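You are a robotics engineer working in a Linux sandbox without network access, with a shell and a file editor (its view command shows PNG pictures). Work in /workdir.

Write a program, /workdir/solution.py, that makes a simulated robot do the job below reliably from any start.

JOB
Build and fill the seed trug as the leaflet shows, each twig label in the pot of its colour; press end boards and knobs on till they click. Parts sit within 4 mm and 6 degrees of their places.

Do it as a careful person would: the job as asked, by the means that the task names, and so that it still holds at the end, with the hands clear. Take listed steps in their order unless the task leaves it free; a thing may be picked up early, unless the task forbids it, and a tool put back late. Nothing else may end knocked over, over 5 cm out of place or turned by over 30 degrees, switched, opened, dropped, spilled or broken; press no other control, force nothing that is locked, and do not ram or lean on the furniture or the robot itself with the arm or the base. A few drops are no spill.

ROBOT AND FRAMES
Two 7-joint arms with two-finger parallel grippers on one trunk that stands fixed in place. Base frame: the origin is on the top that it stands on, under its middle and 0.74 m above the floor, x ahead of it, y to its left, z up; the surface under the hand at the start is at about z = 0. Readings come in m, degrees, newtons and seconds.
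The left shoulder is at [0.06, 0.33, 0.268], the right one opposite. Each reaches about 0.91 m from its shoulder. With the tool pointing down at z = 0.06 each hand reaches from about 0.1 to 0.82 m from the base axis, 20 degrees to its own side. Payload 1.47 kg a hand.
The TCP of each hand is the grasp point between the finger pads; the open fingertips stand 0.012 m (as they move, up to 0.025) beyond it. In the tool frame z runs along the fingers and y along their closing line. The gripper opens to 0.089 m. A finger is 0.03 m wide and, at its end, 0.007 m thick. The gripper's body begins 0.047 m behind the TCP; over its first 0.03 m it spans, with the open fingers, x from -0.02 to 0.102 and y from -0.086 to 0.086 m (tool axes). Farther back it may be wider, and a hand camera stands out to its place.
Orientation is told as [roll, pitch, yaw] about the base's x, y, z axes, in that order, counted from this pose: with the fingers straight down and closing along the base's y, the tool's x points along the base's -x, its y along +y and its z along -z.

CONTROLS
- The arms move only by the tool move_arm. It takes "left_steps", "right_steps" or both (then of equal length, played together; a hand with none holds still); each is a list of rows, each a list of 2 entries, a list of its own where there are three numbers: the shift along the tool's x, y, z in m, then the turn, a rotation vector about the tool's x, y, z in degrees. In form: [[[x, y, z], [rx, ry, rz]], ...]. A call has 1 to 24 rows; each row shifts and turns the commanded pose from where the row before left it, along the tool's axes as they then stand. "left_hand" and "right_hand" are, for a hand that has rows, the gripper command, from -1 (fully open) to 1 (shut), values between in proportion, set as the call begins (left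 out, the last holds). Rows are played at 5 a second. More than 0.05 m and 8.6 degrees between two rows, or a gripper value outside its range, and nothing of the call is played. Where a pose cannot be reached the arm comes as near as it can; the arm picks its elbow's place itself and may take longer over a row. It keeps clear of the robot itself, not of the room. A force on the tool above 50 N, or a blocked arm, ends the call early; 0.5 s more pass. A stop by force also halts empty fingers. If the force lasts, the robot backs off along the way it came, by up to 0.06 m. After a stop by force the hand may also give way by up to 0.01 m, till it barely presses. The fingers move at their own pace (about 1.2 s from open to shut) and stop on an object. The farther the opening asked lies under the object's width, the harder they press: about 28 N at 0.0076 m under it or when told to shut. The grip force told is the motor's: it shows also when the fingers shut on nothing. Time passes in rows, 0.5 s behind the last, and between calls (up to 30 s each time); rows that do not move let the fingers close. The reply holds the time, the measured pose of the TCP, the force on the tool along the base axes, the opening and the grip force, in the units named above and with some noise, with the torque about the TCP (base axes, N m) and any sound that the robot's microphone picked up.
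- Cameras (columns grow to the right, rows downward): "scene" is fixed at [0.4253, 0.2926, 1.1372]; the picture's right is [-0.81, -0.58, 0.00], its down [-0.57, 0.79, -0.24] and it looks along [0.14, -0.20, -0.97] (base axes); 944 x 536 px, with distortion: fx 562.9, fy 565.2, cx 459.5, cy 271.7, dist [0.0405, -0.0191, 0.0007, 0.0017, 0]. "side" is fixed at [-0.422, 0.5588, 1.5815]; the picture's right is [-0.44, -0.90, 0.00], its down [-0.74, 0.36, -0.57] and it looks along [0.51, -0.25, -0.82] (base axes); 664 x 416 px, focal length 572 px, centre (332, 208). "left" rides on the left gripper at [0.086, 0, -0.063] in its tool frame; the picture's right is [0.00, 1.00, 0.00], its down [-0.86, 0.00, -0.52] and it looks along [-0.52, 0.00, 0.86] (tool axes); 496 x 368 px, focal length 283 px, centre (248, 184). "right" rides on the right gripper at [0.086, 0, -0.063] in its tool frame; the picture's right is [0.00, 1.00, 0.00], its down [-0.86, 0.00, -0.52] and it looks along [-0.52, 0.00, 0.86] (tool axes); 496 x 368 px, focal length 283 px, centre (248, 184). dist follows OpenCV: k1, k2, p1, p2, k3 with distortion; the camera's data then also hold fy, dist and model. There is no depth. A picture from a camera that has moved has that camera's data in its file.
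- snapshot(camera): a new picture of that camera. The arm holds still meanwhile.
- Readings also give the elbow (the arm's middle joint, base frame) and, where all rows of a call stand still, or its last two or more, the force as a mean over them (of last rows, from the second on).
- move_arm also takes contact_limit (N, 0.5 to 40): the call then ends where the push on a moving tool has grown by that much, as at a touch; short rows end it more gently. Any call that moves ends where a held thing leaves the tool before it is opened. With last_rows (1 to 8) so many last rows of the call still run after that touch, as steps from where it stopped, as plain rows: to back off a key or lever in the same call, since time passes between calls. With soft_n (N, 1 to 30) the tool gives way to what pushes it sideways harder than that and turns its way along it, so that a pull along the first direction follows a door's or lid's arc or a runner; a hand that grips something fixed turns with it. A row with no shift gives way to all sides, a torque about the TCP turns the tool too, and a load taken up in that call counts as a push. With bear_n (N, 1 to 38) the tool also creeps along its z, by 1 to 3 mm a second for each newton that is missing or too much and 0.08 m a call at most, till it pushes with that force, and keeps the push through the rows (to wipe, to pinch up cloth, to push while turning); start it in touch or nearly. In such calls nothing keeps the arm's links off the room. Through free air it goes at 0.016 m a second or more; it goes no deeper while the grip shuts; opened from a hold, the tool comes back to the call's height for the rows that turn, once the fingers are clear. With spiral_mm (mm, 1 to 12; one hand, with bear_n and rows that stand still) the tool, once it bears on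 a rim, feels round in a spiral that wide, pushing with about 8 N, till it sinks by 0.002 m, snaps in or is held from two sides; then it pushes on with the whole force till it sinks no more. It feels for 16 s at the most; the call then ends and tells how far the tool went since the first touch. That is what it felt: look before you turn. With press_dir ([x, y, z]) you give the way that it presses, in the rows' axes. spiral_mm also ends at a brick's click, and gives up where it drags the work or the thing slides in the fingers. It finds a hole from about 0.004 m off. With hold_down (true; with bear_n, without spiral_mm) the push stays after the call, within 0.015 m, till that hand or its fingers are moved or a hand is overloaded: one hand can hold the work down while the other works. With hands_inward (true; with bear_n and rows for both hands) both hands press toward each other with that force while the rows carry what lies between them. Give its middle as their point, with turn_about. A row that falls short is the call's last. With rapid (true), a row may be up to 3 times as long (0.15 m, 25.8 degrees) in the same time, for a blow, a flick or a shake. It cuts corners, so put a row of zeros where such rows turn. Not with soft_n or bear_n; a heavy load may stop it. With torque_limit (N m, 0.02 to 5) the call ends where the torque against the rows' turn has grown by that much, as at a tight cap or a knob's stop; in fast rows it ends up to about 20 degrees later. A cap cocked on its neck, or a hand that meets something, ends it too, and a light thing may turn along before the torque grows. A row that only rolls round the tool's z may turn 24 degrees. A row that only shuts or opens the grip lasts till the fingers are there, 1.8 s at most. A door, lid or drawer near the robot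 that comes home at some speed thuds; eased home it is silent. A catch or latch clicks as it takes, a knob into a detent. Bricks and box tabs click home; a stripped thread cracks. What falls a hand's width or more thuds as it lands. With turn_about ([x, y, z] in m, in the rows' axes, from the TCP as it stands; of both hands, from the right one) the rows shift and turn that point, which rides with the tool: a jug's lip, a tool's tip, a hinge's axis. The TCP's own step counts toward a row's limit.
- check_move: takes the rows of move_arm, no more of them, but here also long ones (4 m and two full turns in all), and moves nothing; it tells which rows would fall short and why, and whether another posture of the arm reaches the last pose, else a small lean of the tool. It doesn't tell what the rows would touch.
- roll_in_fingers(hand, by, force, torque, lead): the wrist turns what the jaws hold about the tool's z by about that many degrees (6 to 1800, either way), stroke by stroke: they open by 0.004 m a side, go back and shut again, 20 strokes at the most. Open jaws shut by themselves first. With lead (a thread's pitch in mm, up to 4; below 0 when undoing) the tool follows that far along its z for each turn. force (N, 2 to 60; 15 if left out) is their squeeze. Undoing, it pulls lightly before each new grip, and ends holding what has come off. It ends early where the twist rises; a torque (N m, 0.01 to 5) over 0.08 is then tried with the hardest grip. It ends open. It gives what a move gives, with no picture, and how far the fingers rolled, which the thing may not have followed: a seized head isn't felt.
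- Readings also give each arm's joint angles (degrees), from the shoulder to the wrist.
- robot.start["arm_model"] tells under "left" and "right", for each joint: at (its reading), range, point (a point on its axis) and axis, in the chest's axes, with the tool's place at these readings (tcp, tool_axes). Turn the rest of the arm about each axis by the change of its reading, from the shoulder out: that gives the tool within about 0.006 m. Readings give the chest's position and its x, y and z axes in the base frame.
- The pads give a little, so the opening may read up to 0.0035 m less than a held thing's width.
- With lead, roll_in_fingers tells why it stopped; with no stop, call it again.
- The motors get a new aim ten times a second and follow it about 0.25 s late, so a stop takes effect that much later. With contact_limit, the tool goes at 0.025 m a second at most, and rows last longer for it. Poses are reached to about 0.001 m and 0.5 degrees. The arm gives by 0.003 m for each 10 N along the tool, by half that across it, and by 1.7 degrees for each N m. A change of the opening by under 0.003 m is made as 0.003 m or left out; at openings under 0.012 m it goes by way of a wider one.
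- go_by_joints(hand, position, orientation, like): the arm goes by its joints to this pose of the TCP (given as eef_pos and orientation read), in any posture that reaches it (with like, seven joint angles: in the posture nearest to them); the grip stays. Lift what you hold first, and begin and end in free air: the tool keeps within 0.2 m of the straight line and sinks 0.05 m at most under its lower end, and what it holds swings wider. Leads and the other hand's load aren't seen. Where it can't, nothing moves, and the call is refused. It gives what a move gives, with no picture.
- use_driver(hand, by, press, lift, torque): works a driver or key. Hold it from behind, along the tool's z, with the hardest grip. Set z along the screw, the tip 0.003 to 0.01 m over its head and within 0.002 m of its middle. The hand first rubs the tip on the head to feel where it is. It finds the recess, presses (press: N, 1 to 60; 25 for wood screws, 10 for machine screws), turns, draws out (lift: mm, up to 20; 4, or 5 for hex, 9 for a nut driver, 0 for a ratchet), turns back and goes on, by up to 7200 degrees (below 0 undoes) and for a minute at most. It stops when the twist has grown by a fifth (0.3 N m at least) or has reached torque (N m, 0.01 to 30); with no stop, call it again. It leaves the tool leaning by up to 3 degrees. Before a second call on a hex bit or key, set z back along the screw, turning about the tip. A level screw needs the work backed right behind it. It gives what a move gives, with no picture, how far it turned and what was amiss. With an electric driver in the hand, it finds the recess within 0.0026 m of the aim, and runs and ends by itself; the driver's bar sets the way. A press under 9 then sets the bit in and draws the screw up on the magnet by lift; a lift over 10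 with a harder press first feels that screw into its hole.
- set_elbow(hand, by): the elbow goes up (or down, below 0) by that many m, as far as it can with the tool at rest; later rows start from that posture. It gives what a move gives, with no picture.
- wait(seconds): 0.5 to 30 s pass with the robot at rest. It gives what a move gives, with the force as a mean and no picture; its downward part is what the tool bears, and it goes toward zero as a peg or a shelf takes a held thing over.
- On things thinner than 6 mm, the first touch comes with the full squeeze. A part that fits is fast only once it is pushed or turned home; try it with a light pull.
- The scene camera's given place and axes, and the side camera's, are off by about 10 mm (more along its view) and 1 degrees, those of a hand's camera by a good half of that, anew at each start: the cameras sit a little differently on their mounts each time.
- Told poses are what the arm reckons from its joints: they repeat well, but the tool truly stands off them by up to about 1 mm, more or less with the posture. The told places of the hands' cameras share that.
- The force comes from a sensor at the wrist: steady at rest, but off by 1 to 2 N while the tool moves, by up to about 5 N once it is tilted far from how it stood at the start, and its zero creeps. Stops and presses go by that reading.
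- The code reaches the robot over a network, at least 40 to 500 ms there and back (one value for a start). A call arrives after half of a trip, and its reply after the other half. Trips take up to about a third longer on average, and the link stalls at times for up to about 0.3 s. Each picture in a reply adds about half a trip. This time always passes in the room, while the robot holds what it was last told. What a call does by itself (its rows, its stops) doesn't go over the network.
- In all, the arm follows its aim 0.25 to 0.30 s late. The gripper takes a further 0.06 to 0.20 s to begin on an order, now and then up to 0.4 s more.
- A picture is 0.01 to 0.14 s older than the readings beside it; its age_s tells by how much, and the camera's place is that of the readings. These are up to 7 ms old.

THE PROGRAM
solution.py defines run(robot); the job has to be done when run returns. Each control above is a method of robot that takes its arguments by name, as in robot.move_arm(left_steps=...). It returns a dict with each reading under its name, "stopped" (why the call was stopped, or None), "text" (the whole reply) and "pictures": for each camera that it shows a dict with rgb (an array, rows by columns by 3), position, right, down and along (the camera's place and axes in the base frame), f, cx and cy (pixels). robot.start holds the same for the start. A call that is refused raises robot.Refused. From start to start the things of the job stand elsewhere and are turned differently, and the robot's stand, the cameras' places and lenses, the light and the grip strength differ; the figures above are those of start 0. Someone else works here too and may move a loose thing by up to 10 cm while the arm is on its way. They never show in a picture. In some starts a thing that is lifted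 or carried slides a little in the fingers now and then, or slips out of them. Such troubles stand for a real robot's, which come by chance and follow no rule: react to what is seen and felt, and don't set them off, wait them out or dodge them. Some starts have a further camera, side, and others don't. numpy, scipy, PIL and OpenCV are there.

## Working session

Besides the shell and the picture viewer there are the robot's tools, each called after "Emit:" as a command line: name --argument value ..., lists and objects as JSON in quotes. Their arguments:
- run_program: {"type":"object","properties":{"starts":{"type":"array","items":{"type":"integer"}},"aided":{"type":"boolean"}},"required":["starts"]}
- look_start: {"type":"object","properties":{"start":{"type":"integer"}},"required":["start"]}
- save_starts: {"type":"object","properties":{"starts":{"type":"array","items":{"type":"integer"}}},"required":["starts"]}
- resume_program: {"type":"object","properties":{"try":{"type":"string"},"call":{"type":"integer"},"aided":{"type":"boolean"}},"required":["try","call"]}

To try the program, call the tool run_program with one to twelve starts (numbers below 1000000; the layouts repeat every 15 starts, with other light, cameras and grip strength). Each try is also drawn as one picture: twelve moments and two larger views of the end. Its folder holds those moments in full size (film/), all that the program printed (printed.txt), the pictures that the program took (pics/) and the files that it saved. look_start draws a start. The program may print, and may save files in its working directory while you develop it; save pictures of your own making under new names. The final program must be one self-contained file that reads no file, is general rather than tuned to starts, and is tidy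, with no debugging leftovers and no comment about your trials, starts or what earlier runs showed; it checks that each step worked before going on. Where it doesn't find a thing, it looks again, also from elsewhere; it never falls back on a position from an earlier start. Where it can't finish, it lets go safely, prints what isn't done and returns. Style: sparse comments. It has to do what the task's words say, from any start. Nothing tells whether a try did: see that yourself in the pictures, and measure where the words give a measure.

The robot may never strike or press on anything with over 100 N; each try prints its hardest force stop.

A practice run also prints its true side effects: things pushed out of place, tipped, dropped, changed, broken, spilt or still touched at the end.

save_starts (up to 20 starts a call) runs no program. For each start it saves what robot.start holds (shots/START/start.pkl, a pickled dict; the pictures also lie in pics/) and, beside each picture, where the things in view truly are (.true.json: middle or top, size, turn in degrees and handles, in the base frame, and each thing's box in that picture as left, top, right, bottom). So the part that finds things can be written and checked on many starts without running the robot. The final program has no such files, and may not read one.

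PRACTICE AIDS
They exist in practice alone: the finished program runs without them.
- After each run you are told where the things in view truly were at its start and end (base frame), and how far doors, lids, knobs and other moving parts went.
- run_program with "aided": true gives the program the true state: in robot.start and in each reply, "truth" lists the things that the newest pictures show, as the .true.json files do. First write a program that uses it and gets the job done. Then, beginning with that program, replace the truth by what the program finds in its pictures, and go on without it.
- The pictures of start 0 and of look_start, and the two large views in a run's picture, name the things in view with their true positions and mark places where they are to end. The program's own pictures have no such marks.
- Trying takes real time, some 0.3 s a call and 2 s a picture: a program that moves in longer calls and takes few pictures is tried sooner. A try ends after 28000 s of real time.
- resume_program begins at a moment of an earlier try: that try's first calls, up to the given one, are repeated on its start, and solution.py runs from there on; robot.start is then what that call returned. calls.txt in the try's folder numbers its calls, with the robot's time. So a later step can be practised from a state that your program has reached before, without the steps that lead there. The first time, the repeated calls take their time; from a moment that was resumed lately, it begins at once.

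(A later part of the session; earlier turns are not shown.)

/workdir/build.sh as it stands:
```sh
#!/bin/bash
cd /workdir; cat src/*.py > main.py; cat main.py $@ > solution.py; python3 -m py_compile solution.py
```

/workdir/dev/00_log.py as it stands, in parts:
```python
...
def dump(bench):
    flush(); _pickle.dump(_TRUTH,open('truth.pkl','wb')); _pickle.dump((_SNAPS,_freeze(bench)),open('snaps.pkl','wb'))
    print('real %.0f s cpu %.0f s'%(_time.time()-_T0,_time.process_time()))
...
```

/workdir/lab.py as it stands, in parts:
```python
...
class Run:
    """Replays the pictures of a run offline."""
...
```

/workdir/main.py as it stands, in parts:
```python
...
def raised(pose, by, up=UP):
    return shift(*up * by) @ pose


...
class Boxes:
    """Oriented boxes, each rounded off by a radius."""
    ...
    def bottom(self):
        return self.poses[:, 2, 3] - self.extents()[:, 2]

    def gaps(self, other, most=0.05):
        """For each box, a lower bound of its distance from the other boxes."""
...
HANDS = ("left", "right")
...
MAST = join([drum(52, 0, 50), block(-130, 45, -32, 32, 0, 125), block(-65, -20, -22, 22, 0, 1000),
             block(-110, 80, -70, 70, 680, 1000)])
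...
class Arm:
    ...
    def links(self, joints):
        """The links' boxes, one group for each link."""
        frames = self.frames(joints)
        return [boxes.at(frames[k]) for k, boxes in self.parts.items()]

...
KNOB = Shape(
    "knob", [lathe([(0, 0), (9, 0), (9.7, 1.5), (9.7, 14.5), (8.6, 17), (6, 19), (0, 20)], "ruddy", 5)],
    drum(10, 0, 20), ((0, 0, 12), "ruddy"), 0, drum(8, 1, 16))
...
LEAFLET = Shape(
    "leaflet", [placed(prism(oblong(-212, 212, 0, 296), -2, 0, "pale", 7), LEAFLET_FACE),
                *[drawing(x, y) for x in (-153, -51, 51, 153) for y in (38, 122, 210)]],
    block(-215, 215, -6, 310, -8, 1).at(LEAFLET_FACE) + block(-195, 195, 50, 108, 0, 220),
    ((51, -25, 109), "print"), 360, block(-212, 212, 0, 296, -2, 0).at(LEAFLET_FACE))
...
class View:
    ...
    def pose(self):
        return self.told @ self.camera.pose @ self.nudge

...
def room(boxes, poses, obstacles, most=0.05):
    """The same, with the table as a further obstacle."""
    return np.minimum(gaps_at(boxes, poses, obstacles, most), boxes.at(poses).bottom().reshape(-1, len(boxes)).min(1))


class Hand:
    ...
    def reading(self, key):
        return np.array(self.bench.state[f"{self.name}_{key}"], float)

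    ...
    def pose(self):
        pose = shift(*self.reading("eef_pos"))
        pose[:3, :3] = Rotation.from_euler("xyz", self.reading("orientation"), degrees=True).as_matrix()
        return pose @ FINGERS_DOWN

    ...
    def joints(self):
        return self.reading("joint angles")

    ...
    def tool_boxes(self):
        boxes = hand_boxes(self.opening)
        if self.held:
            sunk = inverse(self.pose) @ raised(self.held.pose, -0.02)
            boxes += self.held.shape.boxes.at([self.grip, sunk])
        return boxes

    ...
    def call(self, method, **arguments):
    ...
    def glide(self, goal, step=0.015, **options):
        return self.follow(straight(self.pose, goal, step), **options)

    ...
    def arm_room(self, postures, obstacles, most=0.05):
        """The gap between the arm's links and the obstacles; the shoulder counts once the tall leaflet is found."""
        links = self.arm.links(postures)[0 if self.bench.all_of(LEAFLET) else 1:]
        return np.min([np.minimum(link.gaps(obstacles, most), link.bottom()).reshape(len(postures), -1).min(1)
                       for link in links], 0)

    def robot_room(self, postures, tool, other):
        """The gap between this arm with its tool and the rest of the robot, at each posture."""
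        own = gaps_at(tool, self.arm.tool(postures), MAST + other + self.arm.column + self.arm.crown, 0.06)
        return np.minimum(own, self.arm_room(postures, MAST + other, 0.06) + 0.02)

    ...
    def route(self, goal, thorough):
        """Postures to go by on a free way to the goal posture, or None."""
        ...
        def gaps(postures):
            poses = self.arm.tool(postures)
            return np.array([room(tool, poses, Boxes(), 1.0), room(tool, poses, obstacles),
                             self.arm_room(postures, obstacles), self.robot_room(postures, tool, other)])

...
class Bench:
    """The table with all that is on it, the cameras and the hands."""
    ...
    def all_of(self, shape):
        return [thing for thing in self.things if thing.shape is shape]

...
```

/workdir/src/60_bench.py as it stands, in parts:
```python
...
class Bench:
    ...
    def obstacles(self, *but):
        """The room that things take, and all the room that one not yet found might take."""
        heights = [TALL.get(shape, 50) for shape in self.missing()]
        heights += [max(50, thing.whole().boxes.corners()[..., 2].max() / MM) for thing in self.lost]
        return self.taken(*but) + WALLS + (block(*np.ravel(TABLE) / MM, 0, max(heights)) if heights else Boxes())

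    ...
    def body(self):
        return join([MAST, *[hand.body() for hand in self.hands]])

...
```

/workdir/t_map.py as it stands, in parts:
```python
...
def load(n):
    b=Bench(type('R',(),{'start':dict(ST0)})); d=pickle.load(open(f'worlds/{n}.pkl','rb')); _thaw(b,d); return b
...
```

```bash
cd /workdir && ls runs/057_start60002 && cat > t_pk.py <<'E'
from lab import *
r=Run('051_start167'); b=r.bench
print(len(r.calls),r.calls[-5:])
_thaw=globals().get('_thaw') or __import__('lab')._thaw
_thaw(b,r.snaps[r.calls[-8]][1])
S=pickle.load(open('runs/057_start60002/peek.pkl','rb'))
for t in b.things:
    if t.shape in (KNOB,LEAFLET): print(t,t.pose[:3,3].round(3))
for s in S:
    b.state=s
    h=b.hands[0]; h.held=None; b.hands[1].held=None
    tool,obst,other=h.tool_boxes(),b.obstacles(None),h.other.body()
    q=h.joints[None]; P=h.arm.tool(q)
    print(q,P[0,:3,3].round(3),room(tool,P,Boxes(),1.),room(tool,P,obst),h.arm_room(q,obst),h.robot_room(q,tool,other))
    print([l.gaps(MAST,0.06).min().round(3) for l in h.arm.links(q)],[l.gaps(obst,0.06).min().round(3) for l in h.arm.links(q)],[l.bottom().min().round(3) for l in h.arm.links(q)])
    t=time.time(); w=h.route(h.parked,True); print(None if w is None else np.round(w),time.time()-t)
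E
python3 t_pk.py; cat src/60_bench.py | sed -n 1,140p
```

```text
calls.txt
film
film.png
peek.pkl
printed.txt
solution.py
219 [674, 675, 686, 689, 695]
leaflet [ 0.475 -0.309  0.   ]
knob [0.592 0.027 0.138]
knob [0.382 0.02  0.188]
[[ 38.1  81.3  68.  108.5  26.8 -70.7 -73.4]] [ 0.212 -0.305  0.054] [0.02796885] [0.01296523] [0.04525746] [0.01005211]
[np.float64(0.06), np.float64(0.06), np.float64(0.06), np.float64(0.02), np.float64(0.047)] [np.float64(0.06), np.float64(0.06), np.float64(0.045), np.float64(0.06), np.float64(0.06)] [np.float64(0.208), np.float64(0.231), np.float64(0.145), np.float64(0.075), np.float64(0.1)]
None 26.894468069076538
[[ 35.   87.1  77.6 108.5  26.8 -74.5 -84.2]] [ 0.212 -0.305  0.078] [0.05265898] [0.01855472] [0.04716633] [0.01040632]
[np.float64(0.06), np.float64(0.06), np.float64(0.06), np.float64(0.024), np.float64(0.057)] [np.float64(0.06), np.float64(0.06), np.float64(0.047), np.float64(0.06), np.float64(0.06)] [np.float64(0.208), np.float64(0.218), np.float64(0.131), np.float64(0.11), np.float64(0.124)]
None 28.373337268829346
# ---------------------------------------------------------------- knowing where things are

NEEDED = {FLOOR: 1, LEAFLET: 1, PLATE: 1, END_RACK: 1, SLAT_RACK: 1, HANDLE: 1, HOLDER: 1, POT: 6, KNOB: 2}
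TALL = {LEAFLET: 265, END_RACK: 155, HOLDER: 95}


def nearest_turn(pose, shape, like):
    """Of the poses at which the shape looks the same, the one turned least from `like`."""
    rest = pose[:3, :3].T @ like[:3, :3]
    yaw = np.degrees(np.arctan2(rest[1, 0] - rest[0, 1], rest[0, 0] + rest[1, 1]))
    return pose @ turn("z", shape.repeat * round(yaw / shape.repeat) if shape.repeat else yaw)


def camera_poses(target, distances, heights):
    """Tool poses from all round that have the target a little above the middle of the hand camera's picture."""
    return np.array([flat(*target, bearing) @ turn("y", 270 - height) @ turn("z", roll)
                     @ shift(z=-distance) @ turn("x", -9) @ inverse(LENS)
                     for bearing in range(0, 360, 15) for height in heights for roll in (90, -90)
                     for distance in distances])


class Bench:
    """The table with all that is on it, the cameras and the hands."""

    def __init__(self, robot):
        self.robot, self.state = robot, robot.start
        self.hands = [Hand(self, name) for name in HANDS]
        self.scene = Camera()
        self.things, self.lost = [], []
        self.berth, self.clicks = 0.045, 0

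    def all_of(self, shape):
        return [thing for thing in self.things if thing.shape is shape]

    def taken(self, *but):
        return join([thing.boxes() for thing in self.things if thing not in but])

    def obstacles(self, *but):
        """The room that things take, and all the room that one not yet found might take."""
        heights = [TALL.get(shape, 50) for shape in self.missing()]
        heights += [max(50, thing.whole().boxes.corners()[..., 2].max() / MM) for thing in self.lost]
        return self.taken(*but) + WALLS + (block(*np.ravel(TABLE) / MM, 0, max(heights)) if heights else Boxes())

    def clutter(self, *but):
        """The obstacles and the robot's fixed parts."""
        return join([self.obstacles(*but), MAST, *[hand.arm.column for hand in self.hands]])

    def body(self):
        return join([MAST, *[hand.body() for hand in self.hands]])

    def picture(self, hand=None):
        name = hand.name if hand else "scene"
        picture = self.robot.snapshot(camera=name)["pictures"][name]
        if not hand:
            return View(picture, self.scene, self.body().grown(0.01))
        return View(picture, hand.camera, join([MAST, hand.arm.column, hand.other.body(),
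                                                finger_boxes(hand.opening).at(hand.pose)]).grown(1.2 * MM))

    def viewpoints(self, hand, points, distances, heights, merit, but, others, screen):
        """Postures from which the hand's camera sees the points, as (merit, hand, joints), the best first.

        The arm keeps clear of the boxes in `others`; those in `screen` stand in its light.
        """
        poses = camera_poses((points.min(0) + points.max(0)) / 2, distances, heights)
        poses = np.concatenate([poses, [hand.pose]])
        joints, fine = hand.arm.solve(poses)
        tool, obstacles = hand_boxes(FULL_OPENING) + finger_boxes(0.02), self.obstacles()
        fine &= joints[:, 3] > 45
        fine[fine] = room(tool, poses[fine], obstacles) >= self.berth
        poses, joints = poses[fine], joints[fine]
        if not len(poses):
            return []
        elbow_room = hand.robot_room(joints, tool, others)
        fine = (hand.arm_room(joints, obstacles) >= self.berth) & (elbow_room > 0.035)
        lenses = poses @ LENS
        seen = (points - lenses[:, None, :3, 3]) @ lenses[:, :3, :3]
        across, down = seen[..., 0] / seen[..., 2], seen[..., 1] / seen[..., 2]
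        framed = (seen[..., 2] > 0.05) & (abs(across) < 0.8) & (down > -0.58) & (down < 0.55)
        framed &= (down < 0.12) | (abs(across) < 0.33)
        worth = framed * (0.2 / np.maximum(seen[..., 2], 0.15)) ** 0.5
        way = abs(joints - hand.joints).max(1)
        bonus = merit(lenses) * (1 - way / 1200) * np.where(way < 25, 1.1, 1.0) * (0.7 + 5 * elbow_room)
        bonus /= 1 + hand.dislike(joints) + ramp(joints[:, 5], 20, 5)
        hiding = solids([thing for thing in self.things if thing not in but]) + screen + MAST
        likely = [k for k in np.argsort(-worth.mean(1) * bonus) if fine[k]][:150]
        scores = {k: (worth[k] * ~hiding.hide(lenses[k, :3, 3], points)).mean() * bonus[k] for k in likely}
        chosen = []
        for k in sorted(scores, key=lambda k: -scores[k]):
            if scores[k] > 0.02 and all(abs(joints[k] - joints[other]).max() > 35 for other in chosen):
                chosen.append(k)
        return [(scores[k], hand, joints[k]) for k in chosen[:5]]

    def go_to_look(self, viewpoints):
        """Brings a hand to the best of the viewpoints that it can get to; returns that hand, or None."""
        viewpoints = sorted(viewpoints, key=lambda viewpoint: -viewpoint[0])
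        for k, (_, hand, joints) in enumerate(viewpoints + viewpoints[:2]):
            with contextlib.suppress(Barred):
                hand.prepare_fingers(FULL_OPENING)
                hand.travel(joints, thorough=k >= len(viewpoints))
                return hand
        return None

    def look_at(self, points, distances=(0.24, 0.32, 0.42), heights=(45, 60, 75), merit=lambda lenses: 1.0,
                hands=None, but=()):
        """A picture of the points by the free hand that sees them best."""
        others = {hand: hand.other.body_to_stay() for hand in hands or self.hands if not hand.held}
        hand = self.go_to_look([viewpoint for hand, other in others.items() for viewpoint
                                in self.viewpoints(hand, points, distances, heights, merit, but, other, other)])
        if not hand:
            raise Barred("no place to look from")
        return self.picture(hand)

    def sweep(self, order):
        """Pictures of one patch of the table after another, from above and then from lower down."""
        patch = grid((-0.12, 0.13), (-0.12, 0.13), 0.04, [0.02])
        for heights in ((65, 80, 90), (40, 55)):
            for points in sorted((centre + patch for centre in grid((0.15, 0.9), (-0.25, 0.26), 0.24)), key=order):
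                with contextlib.suppress(Barred):
                    yield self.look_at(points, (0.3, 0.38, 0.48), heights)

    def place_by_sight(self, thing, views, slack=RESTING):
        """Fits a thing and its load to the views: True if they bear it out, False if not, None if it hardly shows."""
        before = thing.pose
        if support(views, thing.with_load(), self.things)[1] < 12:
            return None
        thing.move(by_its_ends(views, thing, self.things))
        fit(views, {thing: slack}, self.things, (6, 4, 2.5, 1.5))
        thing.move(by_its_pitch(views, thing, self.things))
        share, count = support(views, thing.with_load(), self.things)
        if share > 0.5 * thing.clarity() and count > 8:
            return True
        thing.move(before)
        return False

    def seems_perched(self, thing, views):
        """Whether the views bear out a cocked or perched pose much better than the one believed."""
        believed, share = thing.pose, support(views, [thing], self.things)[0]
        if share > 0.75:
            return False
        thing.move(perched_pose(views, thing.whole(), believed))
```

View /workdir/runs/057_start60002/film.png

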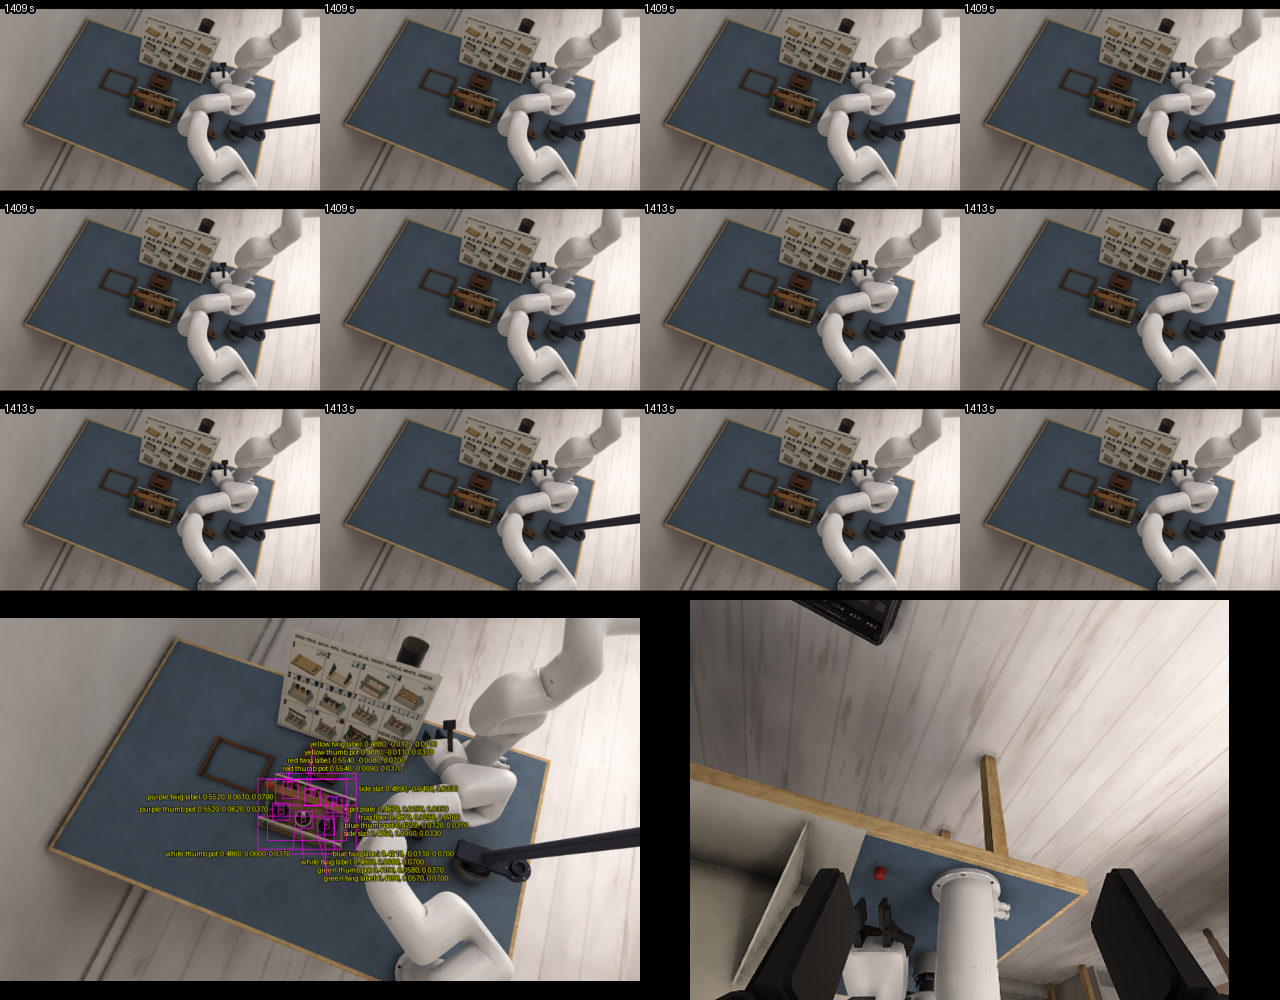

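```bash
cd /workdir && cat > t_pk2.py <<'E'
from lab import *
import lab
r=Run('051_start167'); b=r.bench
for c in r.calls[20::12]:
    lab._thaw(b,r.snaps[c][1]); print(c,[t.pose[:3,3].round(3).tolist() for t in b.all_of(KNOB)])
for c in r.calls[-22:]:
    d=r.snaps[c]; n=d[0]
    if n in HANDS: print(c,n,d[1]['state'][n+'_joint angles'],d[1]['state'][n+'_eef_pos'])
E
python3 t_pk2.py; cd runs/055_start60002/pics; ls | tail -n 14; for f in $(ls *.json | tail -n 9); do python3 -c "
import json,sys; d=json.load(open('$f')); print('$f',d.get('position'),d.get('along'))"; done
```

```text
58 [[0.161, -0.159, -0.0], [0.219, -0.32, -0.0]]
102 [[0.16, -0.159, 0.0], [0.219, -0.32, -0.0]]
140 [[0.161, -0.159, 0.0], [0.219, -0.32, -0.0]]
173 [[0.161, -0.159, 0.0], [0.219, -0.32, -0.0]]
211 [[0.161, -0.159, 0.0], [0.219, -0.32, -0.0]]
252 [[0.161, -0.159, 0.0], [0.219, -0.32, -0.0]]
297 [[0.161, -0.158, 0.0], [0.219, -0.32, -0.0]]
330 [[0.161, -0.158, 0.0], [0.219, -0.32, -0.0]]
382 [[0.161, -0.158, 0.0], [0.219, -0.32, -0.0]]
418 [[0.161, -0.158, 0.0], [0.219, -0.32, -0.0]]
457 [[0.161, -0.158, 0.0], [0.219, -0.32, -0.0]]
493 [[0.161, -0.158, 0.0], [0.219, -0.32, -0.0]]
518 [[0.161, -0.158, 0.0], [0.219, -0.32, -0.0]]
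552 [[0.161, -0.158, 0.0], [0.219, -0.32, -0.0]]
584 [[0.161, -0.158, 0.0], [0.219, -0.32, -0.0]]
616 [[0.163, -0.159, 0.05], [0.219, -0.32, -0.0]]
669 [[0.592, 0.027, 0.138], [0.382, 0.021, 0.154]]
603 right [42.3, 3.7, 3.2, 123.8, -37.2, 35.7, 71.4] [0.4762, 0.0238, 0.2083]
610 left [76.5, 17.6, 1.9, 121.0, -0.9, 41.4, 79.5] [0.1605, -0.1588, 0.079]
612 left [76.3, 20.7, 2.0, 121.9, -1.3, 37.4, 79.0] [0.1615, -0.158, 0.0519]
616 left [75.9, 17.6, 2.4, 121.0, -1.2, 41.4, 79.4] [0.1624, -0.1587, 0.0792]
626 right [27.1, -18.8, 14.2, 142.8, -54.7, 19.2, -106.0] [0.4391, -0.014, 0.282]
627 left [28.8, 28.4, 1.0, 80.5, -0.1, 70.7, 7.4] [0.5923, 0.027, 0.2167]
629 right [27.0, -18.8, 14.2, 142.8, -54.7, 19.2, -106.0] [0.4392, -0.0142, 0.2819]
630 left [29.0, 29.8, 1.0, 83.8, -0.8, 66.4, 7.9] [0.5922, 0.0271, 0.1832]
634 right [27.0, -18.8, 14.2, 142.8, -54.7, 19.2, -106.0] [0.4392, -0.0142, 0.2819]
635 left [28.6, 28.7, 1.3, 80.0, -0.4, 71.1, 7.6] [0.5926, 0.0272, 0.2167]
650 left [86.1, 44.1, -2.1, 119.8, 22.5, -44.5, -5.5] [0.2124, -0.3055, 0.0773]
652 left [85.2, 48.1, -1.6, 118.1, 21.2, -46.7, -4.4] [0.214, -0.3047, 0.0536]
656 left [85.5, 43.8, -1.6, 119.8, 22.4, -43.8, -5.8] [0.2134, -0.3052, 0.077]
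666 right [11.6, 3.7, 1.9, 115.9, 45.9, 81.6, 57.7] [0.4335, -0.0682, 0.2601]
667 left [57.1, -14.7, 8.7, 148.7, -78.8, 52.4, 124.3] [0.3637, 0.0196, 0.2201]
669 right [11.7, 3.5, 1.9, 115.9, 45.8, 81.5, 57.8] [0.4336, -0.0681, 0.261]
670 left [55.9, -8.9, 9.2, 149.4, -85.1, 51.4, 133.3] [0.3668, 0.0206, 0.1806]
674 right [11.7, 3.5, 1.9, 115.9, 45.8, 81.5, 57.8] [0.4336, -0.0681, 0.261]
675 left [55.9, -14.7, 9.4, 148.5, -79.1, 51.9, 124.2] [0.3667, 0.02, 0.2207]
686 left [5.8, -4.2, 5.7, 127.2, 39.9, 56.8, 79.0] [0.4876, 0.1353, 0.2269]
689 right [21.3, 3.2, 8.9, 110.6, 12.4, 60.2, 114.7] [0.4875, -0.0379, 0.2571]
691_right.json
691_right.png
692_left.json
692_left.png
708_left.json
708_left.png
711_left.json
711_left.png
718_right.json
718_right.png
721_right.json
721_right.png
725_right.json
725_right.png
686_right.json [0.3378, -0.0405, 0.2586] [0.9482, 0.2535, -0.1915]
687_left.json [0.6705, -0.0099, 0.2475] [-0.4645, 0.225, -0.8565]
691_right.json [0.3378, -0.0405, 0.2586] [0.9481, 0.2535, -0.1915]
692_left.json [0.6703, -0.0098, 0.2822] [-0.4584, 0.2282, -0.859]
708_left.json [0.2087, -0.2903, 0.1846] [0.2093, -0.4375, -0.8745]
711_left.json [0.2085, -0.2948, 0.1613] [0.2085, -0.432, -0.8774]
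718_right.json [0.2198, -0.4231, 0.4061] [-0.0011, 0.1032, -0.9947]
721_right.json [0.3604, -0.5664, 0.3027] [-0.4018, 0.7027, -0.5872]
725_right.json [0.1459, -0.5884, 0.2049] [0.2334, 0.8664, -0.4415]
```

```bash
cd /workdir && sed -n 1,420p src/80_job.py
```

```text
# ---------------------------------------------------------------- the job

GATES = {END: [0.019], SLAT: [0.042], PLATE: [0.125, 0.026], POT: [0.032], LABEL: [0.043], HANDLE: [0.028],
         KNOB: [0.016]}
BOARDS = (END, SLAT, HANDLE)
SEATED = {END: 0.004, SLAT: 0.003, PLATE: 0.003, POT: 0.004, LABEL: 0.008, HANDLE: 0.003, KNOB: 0.005}


class Awkward(Trouble):
    """A part cannot be put in as it is held."""


class Place:
    """Where a part is to go: a seat in the frame of what will carry it, or a pose on the table."""

    def __init__(self, shape, carrier, seat, colour=""):
        self.shape, self.carrier, self.seat, self.colour = shape, carrier, seat, colour
        self.gates = GATES[shape] if carrier else [0.015]
        self.thing = None
        self.snaps = self.loose = bool(carrier) and carrier.shape is FLOOR and shape in PUSHES

    def __str__(self):
        return f"{self.colour} {self.shape.name}".strip()

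    @property
    def pose(self):
        return self.carrier.pose @ self.seat if self.carrier else self.seat

    def fits(self, thing, leeway=1.0):
        pose = nearest_turn(self.pose, thing.shape, thing.pose)
        off = np.linalg.norm(apply(pose, thing.shape.heart) - apply(thing.pose, thing.shape.heart))
        leeway *= {LABEL: 1.6, POT: 1.4}.get(thing.shape, 1.0)
        return off < 0.0035 * leeway and angle_between(pose, thing.pose) < (9 if thing.shape is KNOB else 5) * leeway


def leaflet_steps(floor, pots):
    return [*[Place(END, floor, flat(x, 0, 0.014, 90)) for x in (-0.105, 0.105)],
            *[Place(SLAT, floor, shift(0, y, 0.0155)) for y in (0.0702, -0.0702)],
            Place(PLATE, floor, shift(z=0.032)),
            *[Place(POT, floor, shift(x * MM, y * MM, 0.014), colour) for colour, (x, y) in POT_PLACES.items()],
            *[Place(LABEL, pots[colour], shift(z=0.012), colour) for colour in POT_PLACES],
            Place(HANDLE, floor, shift(z=0.126)),
            *[Place(KNOB, floor, shift(x, 0, 0.138)) for x in (-0.105, 0.105)]]


class Job:
    def __init__(self, robot):
        self.bench = Bench(robot)
        self.steps = []

    def prepare(self):
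        bench = self.bench
        for hand in bench.hands:
            hand.glide(raised(hand.pose, max(0.4 - hand.pose[2, 3], 0.01)), 0.03)
            hand.repose(hand.aloft)
            hand.repose(hand.parked)
        for _ in range(3):
            try:
                bench.survey()
                break
            except Trouble as trouble:
                print(f"survey: {trouble}")
        else:
            raise Trouble("the parts could not be surveyed")
        self.steps = leaflet_steps(bench.all_of(FLOOR)[0], {pot.colour: pot for pot in bench.all_of(POT)})

    # ------------------------------------------------------------ planning

    def resting_places(self, thing, *further):
        """Places at which a part can be put down for a while, the handiest first."""
        bench, shape = self.bench, thing.shape
        yield from (Place(shape, rack, seat) for rack, seat in bench.free_seats(shape))
        for hand in bench.hands:
            if not hand.held:
                hand.park()
        spots, bare = bench.picture().bare_table()
        obstacles = bench.clutter(thing)
        for rest in [rest for rest in RESTS[shape] if shape is not PLATE or not rest[2, 3]] + list(further):
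            yaws = range(0, 360, 30) if shape.repeat or lean_of(rest) > 1 else [0]
            poses = np.array([flat(*spot, yaw) @ rest for spot in spots[bare > 0.035][::23] for yaw in yaws])
            points = shape.edges["point"][:60] @ poses[:, :3, :3].transpose(0, 2, 1) + poses[:, None, :3, 3]
            cells = np.rint((points[..., :2] - spots[0, :2]) / 0.005).astype(int) @ [1, len(np.unique(spots[:, 0]))]
            margin = bare[cells.clip(0, len(bare) - 1)].min(1)
            poses, margin = poses[margin > 0.015], margin[margin > 0.015]
            reach = np.min([np.linalg.norm(poses[:, :2, 3] - hand.arm.shoulder[:2], axis=1) for hand in bench.hands], 0)
            costs = (abs(reach - 0.5) + 0.2 * np.linalg.norm(poses[:, :3, 3] - thing.pose[:3, 3], axis=1)
                     - 3 * np.minimum(margin, 0.06) + 0.05 * CHANCE.random(len(poses)))
            for pose in poses[np.argsort(costs)[:60]]:
                if gaps_at(shape.boxes, pose, obstacles, 0.02)[0] > 0.012:
                    yield Place(shape, None, pose)

    def access(self, thing, pose=None, elbow=0.008):
        """How a thing can be left at a pose, or taken where it is."""
        obstacles = self.bench.obstacles(thing)
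        if pose is not None:
            return Access(thing, pose, obstacles, False, elbow)
        access = Access(thing, thing.pose, obstacles, True, elbow)
        if has_fallen(thing.pose) or access.open_to(self.bench.hands):
            return access
        return Access(thing, thing.pose, obstacles, True, elbow, flipped=True)

    def stopover(self, source, target):
        """A plan that brings a thing to where it is handier for the target, or more upright; and that place."""
        hands, thing = self.bench.hands, source.thing
        if source.open_to(hands):
            onward = [grasp for grasp in source.grasps if any(target.stands(hand, grasp) for hand in hands)]
            for stop in self.resting_places(thing):
                plan = best_plan(hands, source, self.access(thing, stop.pose))
                if plan and (lean_of(thing.pose) - 45 > lean_of(stop.pose) > 45 or best_plan(
                        hands, Access(thing, stop.pose, target.obstacles, True, target.elbow), target, onward)):
                    return plan, stop
        return None

    def plan_for(self, things, place):
        """The best plan to bring one of the things to the place, or else to a stopover, and where it leads; or None.

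        A board that has fallen over is taken up anyhow, for the other hand to take it over.
        """
        hands = self.bench.hands
        for elbow in (0.008, 0.002):
            pairs = [(self.access(thing, None, elbow), self.access(thing, place.pose, elbow)) for thing in things]
            plan = cheapest(best_plan(hands, *pair) for pair in pairs) or cheapest(
                best_plan(hands, source, source) for source, _ in pairs
                if place.shape in BOARDS and has_fallen(source.thing.pose))
            move = (plan, place) if plan else next(filter(None, (self.stopover(*pair) for pair in pairs)), None)
            if move:
                return move
        return None

    def meeting(self, giver, place):
        """A posture in which a hand can hold its part out to the other hand, and the other's plan; or None."""
        thing, obstacles, taker = giver.held, self.bench.obstacles(giver.held), giver.other
        leans = [turn("x", roll) for roll in (0, 25, -25, 45, -45)] + [turn("y", pitch) for pitch in (40, -40, 90, -90)]
        poses = np.array([flat(x, y, z, yaw) @ lean for x in (0.4, 0.5, 0.6) for y in (-0.1, 0, 0.1)
                          for z in (0.22, 0.3) for yaw in range(0, 360, 15) for lean in leans])
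        tools, tool = poses @ inverse(giver.grip), giver.tool_boxes()
        joints, fine = giver.arm.solve(tools)
        poses, tools, joints = poses[fine], tools[fine], joints[fine]
        gaps = np.min([room(tool, tools, obstacles), giver.arm_room(joints, obstacles),
                       giver.robot_room(joints, tool, taker.body(taker.parked))], 0)
        facing = tools[:, 1, 2] * np.sign(taker.arm.shoulder[1])
        costs = giver.dislike(joints) - facing + CHANCE.random(len(poses))
        target, found = self.access(thing, place.pose), []
        firm = GRASPS[thing.shape] + [grasp for grasp in FALLEN_GRASPS[thing.shape] if grasp.firm]
        onward = [grasp for grasp in firm if target.stands(taker, grasp)]
        for k in [k for k in np.argsort(costs) if gaps[k] > 0.04][:200]:
            source = Access(thing, poses[k], obstacles + giver.body(joints[k]).grown(0.015), True)
            plan = best_plan([taker], source, target if onward else source, onward or GRASPS[thing.shape])
            if plan:
                found.append((joints[k], plan))
            if len(found) == 12:
                break
        return min(found, key=lambda meeting: meeting[1].cost, default=None)

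    def stand_for(self, hand, place):
        """Where the hand has to be to leave its part at the place as it holds it now, broadside to the other hand."""
        def cost(stand):
            broadside = abs(stand.tool[:2, 1] @ unit((hand.other.arm.shoulder * [0, 1, 0] - stand.tool[:3, 3] / 2)[:2]))
            return stand.cost + abs(stand.joints - hand.joints).max() / 400 - 0.8 * broadside

        for elbow, grace in ((0.008, 0.0), (0.003, 0.002)):
            access = Access(hand.held, place.pose, self.bench.obstacles(hand.held), False, elbow, grace)
            stands = access.stands(hand, hand.grasp_as_held())
            if stands:
                return min(stands, key=cost)
        return None

    # ------------------------------------------------------------ taking

    def confirm(self, hand, thing):
        """Makes sure by the hand's own camera that the thing is where the hand is heading."""
        bench, believed = self.bench, thing.pose
        view = bench.picture(hand)
        if thing is hand.other.held:
            hand.other.sight_load([view, bench.picture(hand.other)])
        elif thing not in bench.notice([view]) or not bench.place_by_sight(thing, [view], NUDGED):
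            bench.lose(thing)
        if bench.lost or apart(thing.pose, believed) > 0.006 or angle_between(thing.pose, believed) > 8:
            raise Trouble(f"the {thing} is not where it was")
        if thing.shape in PAINTED:
            self.confirm_colour(thing)

    def confirm_colour(self, thing):
        """Names the colours of the waiting pots or labels anew, now that one of them was seen from close by."""
        colour, done = thing.colour, [step.thing for step in self.steps]
        name_colours([other for other in self.bench.all_of(thing.shape) if other not in done])
        for place, pot in itertools.product(self.steps, self.bench.all_of(POT)):
            if place.shape is LABEL and place.colour == pot.colour:
                place.carrier = pot
        if thing.colour != colour:
            raise Trouble(f"the {thing} was taken for {colour}")

    def reach_down(self, hand, thing, grasp, stand):
        """Comes down on a thing, with a look from above and another from just over it; returns the tool's goal."""
        def goal(height=0.0):
            return raised(nearest_turn(thing.pose, thing.shape, stand.part) @ grasp.entry, height, stand.up)

        hand.prepare_fingers(grasp.wide)
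        hand.approach(stand)
        self.confirm(hand, thing)
        top = (thing.boxes().corners() @ stand.up).max()
        tips = (finger_boxes(grasp.wide).at(goal()).corners() @ stand.up).min()
        over = np.clip(top + 0.008 - tips, 0.008, stand.rise * 0.8)
        way = straight(hand.pose, goal(stand.rise * 0.9), 0.01)
        touched = hand.follow(way + straight(way[-1], goal(over), 0.005), contact_limit=4)
        if not touched:
            self.confirm(hand, thing)
            way = straight(hand.pose, goal(over * 0.8), 0.005)
            touched = hand.follow(way + straight(way[-1], goal(), 0.003), contact_limit=3)
        if not hand.is_at(goal(), 0.002 if touched and not has_fallen(thing.pose) else 0.005):
            hand.failed.append(stand.joints_above)
            raise Trouble(f"the fingers did not get to the {thing}")
        return goal()

    def pick(self, plan):
        """Takes a thing from where it rests, or out of the other hand."""
        hand, thing, grasp, giver = plan.hand, plan.thing, plan.grasp, plan.hand.other
        hand.arrive(self.reach_down(hand, thing, grasp, plan.take), 0.0013)
        if grasp.lean:
            # The higher finger only just gets down to the part, so the lower one is set on the table.
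            hand.glide(raised(hand.pose, -0.004), MM, contact_limit=3)
        hand.set_opening(0.0)
        if abs(hand.opening - grasp.width + MM) > 0.004:
            hand.set_opening(grasp.wide)
            hand.failed.append(plan.take.joints_above)
            if thing is not giver.held:
                self.bench.lose(thing)
            raise Trouble(f"the fingers missed the {thing}")
        thing.move(nearest_turn(thing.pose, thing.shape, plan.take.part))
        hand.take(thing, grasp)
        if thing is giver.held:
            giver.held = None
            giver.set_opening(giver.grasp.wide)
            giver.glide(giver.pose @ shift(z=-0.04), 0.008, contact_limit=5)
        else:
            thing.origin = thing.pose
        hand.withdraw()
        self.sight_held(hand)

    def regrasp(self, hand, place):
        """Hands a part that is held awkwardly over to the other hand, or else puts it down to be taken anew."""
        meeting = hand.held.shape in BOARDS and hand.grasp not in GRASPS[hand.held.shape] and self.meeting(hand, place)
        if meeting:
            hand.travel(meeting[0])
            self.pick(meeting[1])
        else:
            self.set_down(hand)

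    # ------------------------------------------------------------ putting

    def post_watcher(self, hand, place, stand):
        """Brings the other hand's camera to where it sees the held part go in; returns the hands that see it."""
        thing, bench = hand.held, self.bench
        poses = [raised(stand.part, height) for height in place.gates]
        points = np.concatenate([apply(pose, thing.shape.edges["point"][:60]) for pose in poses])
        others = hand.body() + hand.body(stand.joints)
        screen = hand.body(hand.arm.solve(raised(stand.tool, place.gates[-1]), stand.joints)[0])

        def broadside(lenses):
            sight = unit(lenses[:, :3, 3] - points.mean(0))
            return 0.15 + abs(sight @ stand.tool[:3, 1])

        watcher = bench.go_to_look(bench.viewpoints(hand.other, points, (0.17, 0.22, 0.28, 0.36), (20, 32, 45, 58),
                                                    broadside, [thing], others, screen))
        return [watcher, hand] if watcher else [hand]

    def sight_held(self, hand, eyes=None, carrier=None):
        """Measures how the part sits in the fingers, and where it is against what is to carry it."""
        thing, bench = hand.held, self.bench
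        views = [bench.picture(one) for one in eyes or [hand]]
        if carrier and carrier not in bench.notice(views):
            bench.lose(carrier.carrier or carrier)
            raise Trouble(f"the {carrier} is not where it was")
        hand.sight_load(views)
        if carrier:
            fit(views, {thing: hand.grip_slack(), carrier: NUDGED}, bench.things, (2.5, 1.5), axes={thing: hand.pose})
            hand.grip = inverse(hand.pose) @ thing.pose
        return views

    def tool_for(self, hand, place, height=0.0):
        thing = hand.held
        return nearest_turn(raised(place.pose, height), thing.shape, thing.pose) @ inverse(hand.grip)

    def line_up(self, hand, place, gate, eyes):
        """Brings the held part by sight to a height right over its seat."""
        for _ in range(4):
            self.sight_held(hand, eyes, place.carrier)
            goal = self.tool_for(hand, place, gate)
            aside = np.linalg.norm((goal - hand.pose)[:2, 3]) + angle_between(hand.pose, goal) / 600
            off = np.hypot(aside, (goal - hand.pose)[2, 3])
            if aside > 0.012:
                raise Trouble(f"the {hand.held} is no longer over its place")
            if off > 0.0012:
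                level = raised(goal, max(hand.pose[2, 3] - goal[2, 3], 0) * 0.8)
                way = straight(hand.pose, level, 0.005) if off > 0.01 else [hand.pose]
                hand.follow(way + straight(way[-1], goal, 0.005), contact_limit=6)
            if off < 0.004:
                break

    def height(self, hand, place):
        return hand.held.pose[2, 3] - place.pose[2, 3]

    def lower(self, hand, place, height, enough):
        """Lowers the held part to a height over its seat, feeling round for the way in if it catches."""
        for catches in range(3):
            way = self.height(hand, place) - height
            goal = raised(hand.pose, -way) if catches else self.tool_for(hand, place, height)
            hand.glide(goal, 0.002 if way < 0.05 else 0.004, contact_limit=5)
            if self.height(hand, place) > enough and catches < 2:
                hand.bear(9, spiral=3 * catches)
            if self.height(hand, place) <= enough:
                return True
        return False

    def insert(self, hand, place, eyes):
        gates = place.gates
        stages = [(gate, below, below + 0.004) for gate, below in zip(gates, gates[1:])]
        stages.append((gates[-1], -0.003, SEATED[place.shape]))
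        for _ in range(3):
            for gate, below, enough in stages:
                if self.height(hand, place) > gate - 0.004:
                    self.line_up(hand, place, gate, eyes)
                if not self.lower(hand, place, below, enough):
                    break
            else:
                if place.shape is not HANDLE or not place.carrier:
                    return
                # The handle swings in the fingers so easily that a peg in its way is not felt.
                self.sight_held(hand, eyes, place.carrier)
                if place.fits(hand.held, 1.3):
                    return
            hand.glide(raised(hand.pose, gate + 0.002 - self.height(hand, place)), 0.005)
        raise Awkward(f"the {hand.held} does not go in")

    def press(self, hand, forces):
        """Bears down ever harder till there is a click, unless the hand slides off."""
        clicks, start = self.bench.clicks, hand.pose
        for force in forces:
            if self.bench.clicks == clicks and np.linalg.norm((hand.pose - start)[:2, 3]) < 0.004:
                hand.bear(force)

    def check(self, place, views, leeway=1.0):
        """Looks whether a part that was let go sits in its place, from further sides while there is doubt."""
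        bench, thing = self.bench, place.thing
        slack = {thing: SETTLED, **({place.carrier: NUDGED} if place.carrier else {})}
        for heights, enough in ((None, 0.45), ((30, 45), 0.4), ((60, 75), 0.3)):
            if heights:
                with contextlib.suppress(Barred):
                    views = [*views, bench.look_at(outline_points(thing), (0.2, 0.26, 0.34), heights, but=[thing])]
            thing.move(nearest_turn(place.pose, thing.shape, thing.pose))
            fit(views, slack, bench.things, (6, 4, 2.5, 1.5))
            shows = support(views, [thing], bench.things)[0] > enough and not bench.seems_perched(thing, views)
            if shows and place.fits(thing, leeway):
                return thing.move(nearest_turn(place.pose, thing.shape, thing.pose))
        place.thing = None
        if not shows:
            bench.lose(thing)
        raise Trouble(f"the {thing} does not sit right")

    def put(self, hand, place):
        thing, bench = hand.held, self.bench
        stand = self.stand_for(hand, place)
        if not stand:
            raise Awkward(f"the {thing} cannot be put in as it is held")
        hand.approach(stand)
        eyes = self.post_watcher(hand, place, stand)
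        clicks = bench.clicks
        self.insert(hand, place, eyes)
        # A knob would slide up between the pads and only just catch, so it is pressed on after it is let go.
        if place.snaps and thing.shape is END and bench.clicks == clicks and hand.grasp in GRASPS[END]:
            self.press(hand, (12, 17, 21, 25))
        hand.held, place.thing = None, thing
        thing.rest_on(place.carrier)
        thing.move(nearest_turn(place.pose, thing.shape, thing.pose))
        hand.set_opening(hand.grasp.loose)
        place.loose = place.snaps and bench.clicks <= clicks
        hand.withdraw()
        self.check(place, [bench.picture(one) for one in eyes])

    def set_down(self, hand):
        """Puts the held part down anywhere: at worst just as it hangs in the fingers, or back where it came from."""
        thing = hand.held
        lowest = (thing.boxes() + finger_boxes(hand.grasp.loose).at(hand.pose)).bottom().min()
        anywhere = self.resting_places(thing, shift(*-thing.pose[:2, 3], 0.002 - lowest) @ thing.pose)
        back = [Place(thing.shape, None, raised(thing.origin, height)) for height in (0, 0.004, 0.008, 0.014)]
        for place in itertools.chain(back if thing.shape is PLATE else [], anywhere, back):
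            if self.stand_for(hand, place):
                return self.put(hand, place)
        raise Stuck(f"no place to put the {thing} down")

    def touch(self, access, pushes):
        """Comes down on a part with shut fingertips; returns the hand, or None if there is no way."""
        plan = best_plan(self.bench.hands, access, access, pushes)
        if not plan:
            return None
        plan.hand.prepare_fingers(0.0)
        plan.hand.approach(plan.take)
        plan.hand.glide(raised(plan.take.tool, 0.008), 0.005, contact_limit=5)
        plan.hand.glide(raised(plan.take.tool, -0.006), 0.002, contact_limit=5)
        return plan.hand

    def push_home(self, place):
        """Presses on a part's top till it clicks."""
        bench, thing, clicks = self.bench, place.thing, self.bench.clicks
        hand = self.touch(self.access(thing), PUSHES[thing.shape])
        if hand:
            self.press(hand, (14, 20, 26, 32, 38))
            hand.withdraw()
        place.loose = bench.clicks <= clicks
        if place.loose:
            self.check(place, [])
            raise Stuck(f"the {thing} did not click")

    def drag(self, thing):
        """Slides a part that cannot be taken where it lies to where it has more room."""
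        bench, points = self.bench, apply(thing.pose, thing.shape.skin()[0])
        dots, clutter = Boxes([shift(*point) for point in points], 0 * points, 0 * points[:, 0]), bench.clutter(thing)

        def passing(boxes, way):
            return boxes.at([shift(*-way * part) for part in np.linspace(0, 1, 7)])
```

```bash
cd /workdir; grep -l set_elbow -r dev src src_old* *.py 2>/dev/null; sed -n 420,700p src/80_job.py
```

```text
            return boxes.at([shift(*-way * part) for part in np.linspace(0, 1, 7)])

        def roominess(way):
            inward = ramp(np.linalg.norm((points + way - [0.5, 0, 0]) * [1, 1.3, 0], axis=1), 0.5, 0.35)
            return (dots.at(shift(*way)).gaps(clutter, 0.04) + 0.05 * inward).mean()

        least, pushes = min(dots.gaps(clutter).min(), 0) - MM, pushes_on(thing)
        ways = sorted(grid((-0.09, 0.1), (-0.09, 0.1), 0.01), key=roominess, reverse=True)
        for way in [way for way in ways if dots.gaps(passing(clutter, way)).min() > least][:30:3]:
            access = Access(thing, thing.pose, passing(bench.obstacles(thing), way), True, 0.035)
            access.poses = access.poses[:1]
            hand = self.touch(access, pushes)
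            if hand:
                return hand.bear(5, rows=hand.rows_through(straight(hand.pose, shift(*way) @ hand.pose, 0.008)))

    # ------------------------------------------------------------ the steps

    def recover(self, place):
        """Gets the hands into the clear and finds what has gone astray."""
        for hand in self.bench.hands:
            hand.withdraw()
        while self.bench.lost:
            thing = max(self.bench.lost, key=lambda thing: len(thing.load))
            belongs = place.carrier and thing.shape is place.shape
            self.bench.locate(thing, [(place.carrier, place.seat)] if belongs else [])

    def advance(self, place, things):
        """Makes the next move toward having a part fast in its place."""
        holder = next((hand for hand in self.bench.hands if hand.held), None)
        if place.thing:
            self.push_home(place)
        elif holder:
            try:
                self.put(holder, place)
            except Awkward as trouble:
                print(f"{place}: {trouble}")
                self.regrasp(holder, place)
        elif any(map(place.fits, things)):
            place.thing = next(filter(place.fits, things))
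            place.thing.rest_on(place.carrier)
        elif move := self.plan_for(things, place):
            plan, stop = move
            self.pick(plan)
            if stop is not place:
                self.put(plan.hand, stop)
        else:
            thing = things[CHANCE.integers(len(things))]
            if has_fallen(thing.pose) or not (thing.carrier or self.access(thing).open_to(self.bench.hands)):
                self.drag(thing)
            self.bench.lose(thing)
            raise Stuck(f"no way to take the {thing}")

    def parts_for(self, place):
        done = [step.thing for step in self.steps]
        return [thing for thing in self.bench.things + self.bench.lost
                if thing.shape is place.shape and thing.colour == place.colour and thing not in done]

    def mount(self, place, chosen=()):
        """Gets the chosen part, or any that belongs there, into the place, whatever goes wrong on the way."""
        for thing in chosen or self.parts_for(place):
            if has_fallen(thing.pose) and thing in self.bench.things:
                self.bench.lose(thing)
        patience = 24
        while patience > 0:
            patience -= 1
            try:
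                self.recover(place)
                self.advance(place, chosen or self.parts_for(place))
            except Trouble as trouble:
                print(f"{place}: {trouble}")
                patience -= 6 * isinstance(trouble, Stuck)
            if place.thing and not place.loose:
                return
        raise Trouble(f"gave up on the {place}")

    def fetch_early(self):
        """Brings nearer what could not be reached past the half-built trug."""
        bench = self.bench
        for k, place in enumerate(self.steps):
            gone = [thing for step in self.steps[:k + 1] for thing in bench.all_of(step.shape)]
            later = join([bench.obstacles(*gone), *[step.shape.boxes.at(step.pose) for step in self.steps[:k]]])
            for thing in self.parts_for(place):
                if not Access(thing, thing.pose, later, True, 0.016).open_to(bench.hands):
                    move = self.stopover(self.access(thing), Access(thing, place.pose, later))
                    if move:
                        self.mount(move[1], [thing])

    def count_clicks(self):
        """Presses on the knobs again if a part was heard to come off and has not clicked since."""
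        needed, knobs = sum(place.snaps for place in self.steps), self.steps[-2:]
        for place in knobs:
            if self.bench.clicks < needed:
                with contextlib.suppress(Trouble):
                    self.push_home(place)
        for place in knobs:
            place.loose = self.bench.clicks < needed

    def inspect(self):
        """Looks the finished trug over from two sides."""
        bench, floor = self.bench, self.bench.all_of(FLOOR)[0]
        for _ in range(3):
            views = [bench.look_at(outline_points(*floor.with_load()), (0.27, 0.34, 0.42), (35, 45, 55),
                                   lambda lenses: 1.2 + lenses[:, :3, 2] @ floor.pose[:3, 1] * side,
                                   but=floor.with_load()) for side in (1, -1)]
            if floor in bench.notice(views):
                break
            self.recover(self.steps[-1])
        for place in self.steps:
            try:
                self.check(place, views, 2.0)
            except Trouble as trouble:
                print(f"{place}: {trouble}")

    def undone(self):
        return [place for place in self.steps if not place.thing or place.loose]

    def build(self):
        self.prepare()
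        frame = Thing(PLATE_FRAME, raised(self.bench.all_of(PLATE)[0].pose, -PLATE_STAND))
        self.fetch_early()
        for _ in range(3):
            for place in self.undone():
                self.mount(place)
                if place.shape is PLATE and frame not in self.bench.things:
                    self.bench.things.append(frame)
            self.count_clicks()
            self.inspect()
            if not self.undone():
                break

    def finish(self):
        """Puts down what is still held and takes the hands away."""
        for hand in self.bench.hands:
            with contextlib.suppress(Trouble):
                if hand.held:
                    self.set_down(hand)
        for hand in self.bench.hands * 2:
            with contextlib.suppress(Trouble):
                hand.park()


def run(robot):
    job = Job(robot)
    try:
        job.build()
    except Exception as trouble:
        print(f"Stopped: {trouble}.")
    job.finish()
    if not job.steps:
        print("Not done: no part of the trug is built.")
    elif job.undone():
        print("Not done: " + ", ".join(map(str, job.undone())) + ".")
    else:
        print("The trug is built and filled.")
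```

```bash
cd /workdir && tail -n 1 dev/peek.py > dev/am.txt && cat > dev/peek2.py <<'E'
import pickle as _p
def run(robot):
    robot.start.setdefault("arm_model",_AM); b=Bench(robot); h=b.hands[0]; S=[robot.start]
    h.glide(raised(h.pose,0.0786-h.pose[2,3]),0.01); S.append(b.state); print(h.joints,h.pose[:3,3],h.reading("elbow"))
    for by in (0.1,0.1,0.1):
        h.call("set_elbow",hand="left",by=by); S.append(b.state); print(b.state["stopped"],b.state["time"],h.joints,h.pose[:3,3],h.reading("elbow"),b.state["text"][-200:] if by==0 else "")
    print([l for l in b.state["text"].split("\n") if ":" not in l[:22]])
    _p.dump([{k:v for k,v in s.items() if k!='pictures'} for s in S],open('peek.pkl','wb'))
E
cat dev/am.txt >> dev/peek2.py; ./build.sh dev/peek2.py
```

```text
(no output)
```

Emit:
resume_program --try "055_start60002" --call 653 --aided true

```text
start 60002: the program ran to its end; ended at 1417 s after 4 calls; force stops 0; side effects: none; picture: runs/058_start60002/film.png
truly, at the start (base frame, m): trug floor middle [0.487, 0.025, 0.016], turned -178.0 degrees; side slat middle [0.198, -0.038, 0.029], turned 176.0 degrees; side slat middle [0.195, -0.09, 0.029], turned 176.0 degrees; pot plate middle [0.746, -0.041, 0.012], turned -180.0 degrees; red thumb pot middle [0.664, 0.1, 0.023], turned -39.0 degrees; red twig label middle [0.238, 0.041, 0.049], turned 169.0 degrees; yellow thumb pot middle [0.442, 0.183, 0.023], turned -71.0 degrees; yellow twig label middle [0.12, 0.064, 0.049], turned 169.0 degrees; blue thumb pot middle [0.208, 0.241, 0.023], turned 140.0 degrees; blue twig label middle [0.316, 0.025, 0.049], turned 169.0 degrees; purple thumb pot middle [0.305, -0.145, 0.023], turned 11.0 degrees; purple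 twig label middle [0.159, 0.056, 0.049], turned 169.0 degrees; white thumb pot middle [0.606, 0.207, 0.023], turned -84.0 degrees; white twig label middle [0.198, 0.048, 0.049], turned 169.0 degrees; green thumb pot middle [0.912, 0.132, 0.023], turned -4.0 degrees; green twig label middle [0.277, 0.033, 0.049], turned 169.0 degrees
truly, at the end (base frame, m): trug floor middle [0.487, 0.025, 0.016], turned -178.0 degrees; side slat middle [0.486, 0.095, 0.033], turned -178.0 degrees; side slat middle [0.489, -0.045, 0.033], turned -178.0 degrees; pot plate middle [0.487, 0.025, 0.035], turned -178.0 degrees; red thumb pot middle [0.554, -0.009, 0.037], turned -51.0 degrees; red twig label middle [0.554, -0.008, 0.07], turned 151.0 degrees; yellow thumb pot middle [0.488, -0.011, 0.037], turned -114.0 degrees; yellow twig label middle [0.488, -0.012, 0.07], turned 113.0 degrees; blue thumb pot middle [0.422, -0.012, 0.037], turned -168.0 degrees; blue twig label middle [0.421, -0.011, 0.07], turned 145.0 degrees; purple thumb pot middle [0.552, 0.062, 0.037], turned 38.0 degrees; purple twig label middle [0.552, 0.061, 0.07], turned 105.0 degrees; white thumb pot middle [0.486, 0.06, 0.037], turned -130.0 degrees; white twig label middle [0.486, 0.06, 0.07], turned 98.0 degrees; green thumb pot middle [0.419, 0.058, 0.037], turned -44.0 degrees; green twig label middle [0.419, 0.057, 0.07], turned 129.0 degrees
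[ 35.   87.2  77.6 108.5  26.8 -74.5 -84.2] [ 0.2124 -0.3044  0.078 ] [0.2711 0.1202 0.271 ]
None 1414.5 [ 44.8  63.7  54.7 112.2  34.  -62.9 -57.2] [ 0.2125 -0.3044  0.0785] [0.2261 0.105  0.3709] 
None 1416.2 [ 73.4  45.6  15.2 117.4  31.3 -48.3 -21.7] [ 0.2127 -0.3045  0.0783] [0.117  0.091  0.4371] 
None 1417.3 [ 73.3  45.7  15.4 117.4  31.3 -48.4 -21.8] [ 0.2125 -0.3046  0.0781] [0.117  0.091  0.4371] 
['left hand out of reach, approached as far as the arm can: row 1']
```

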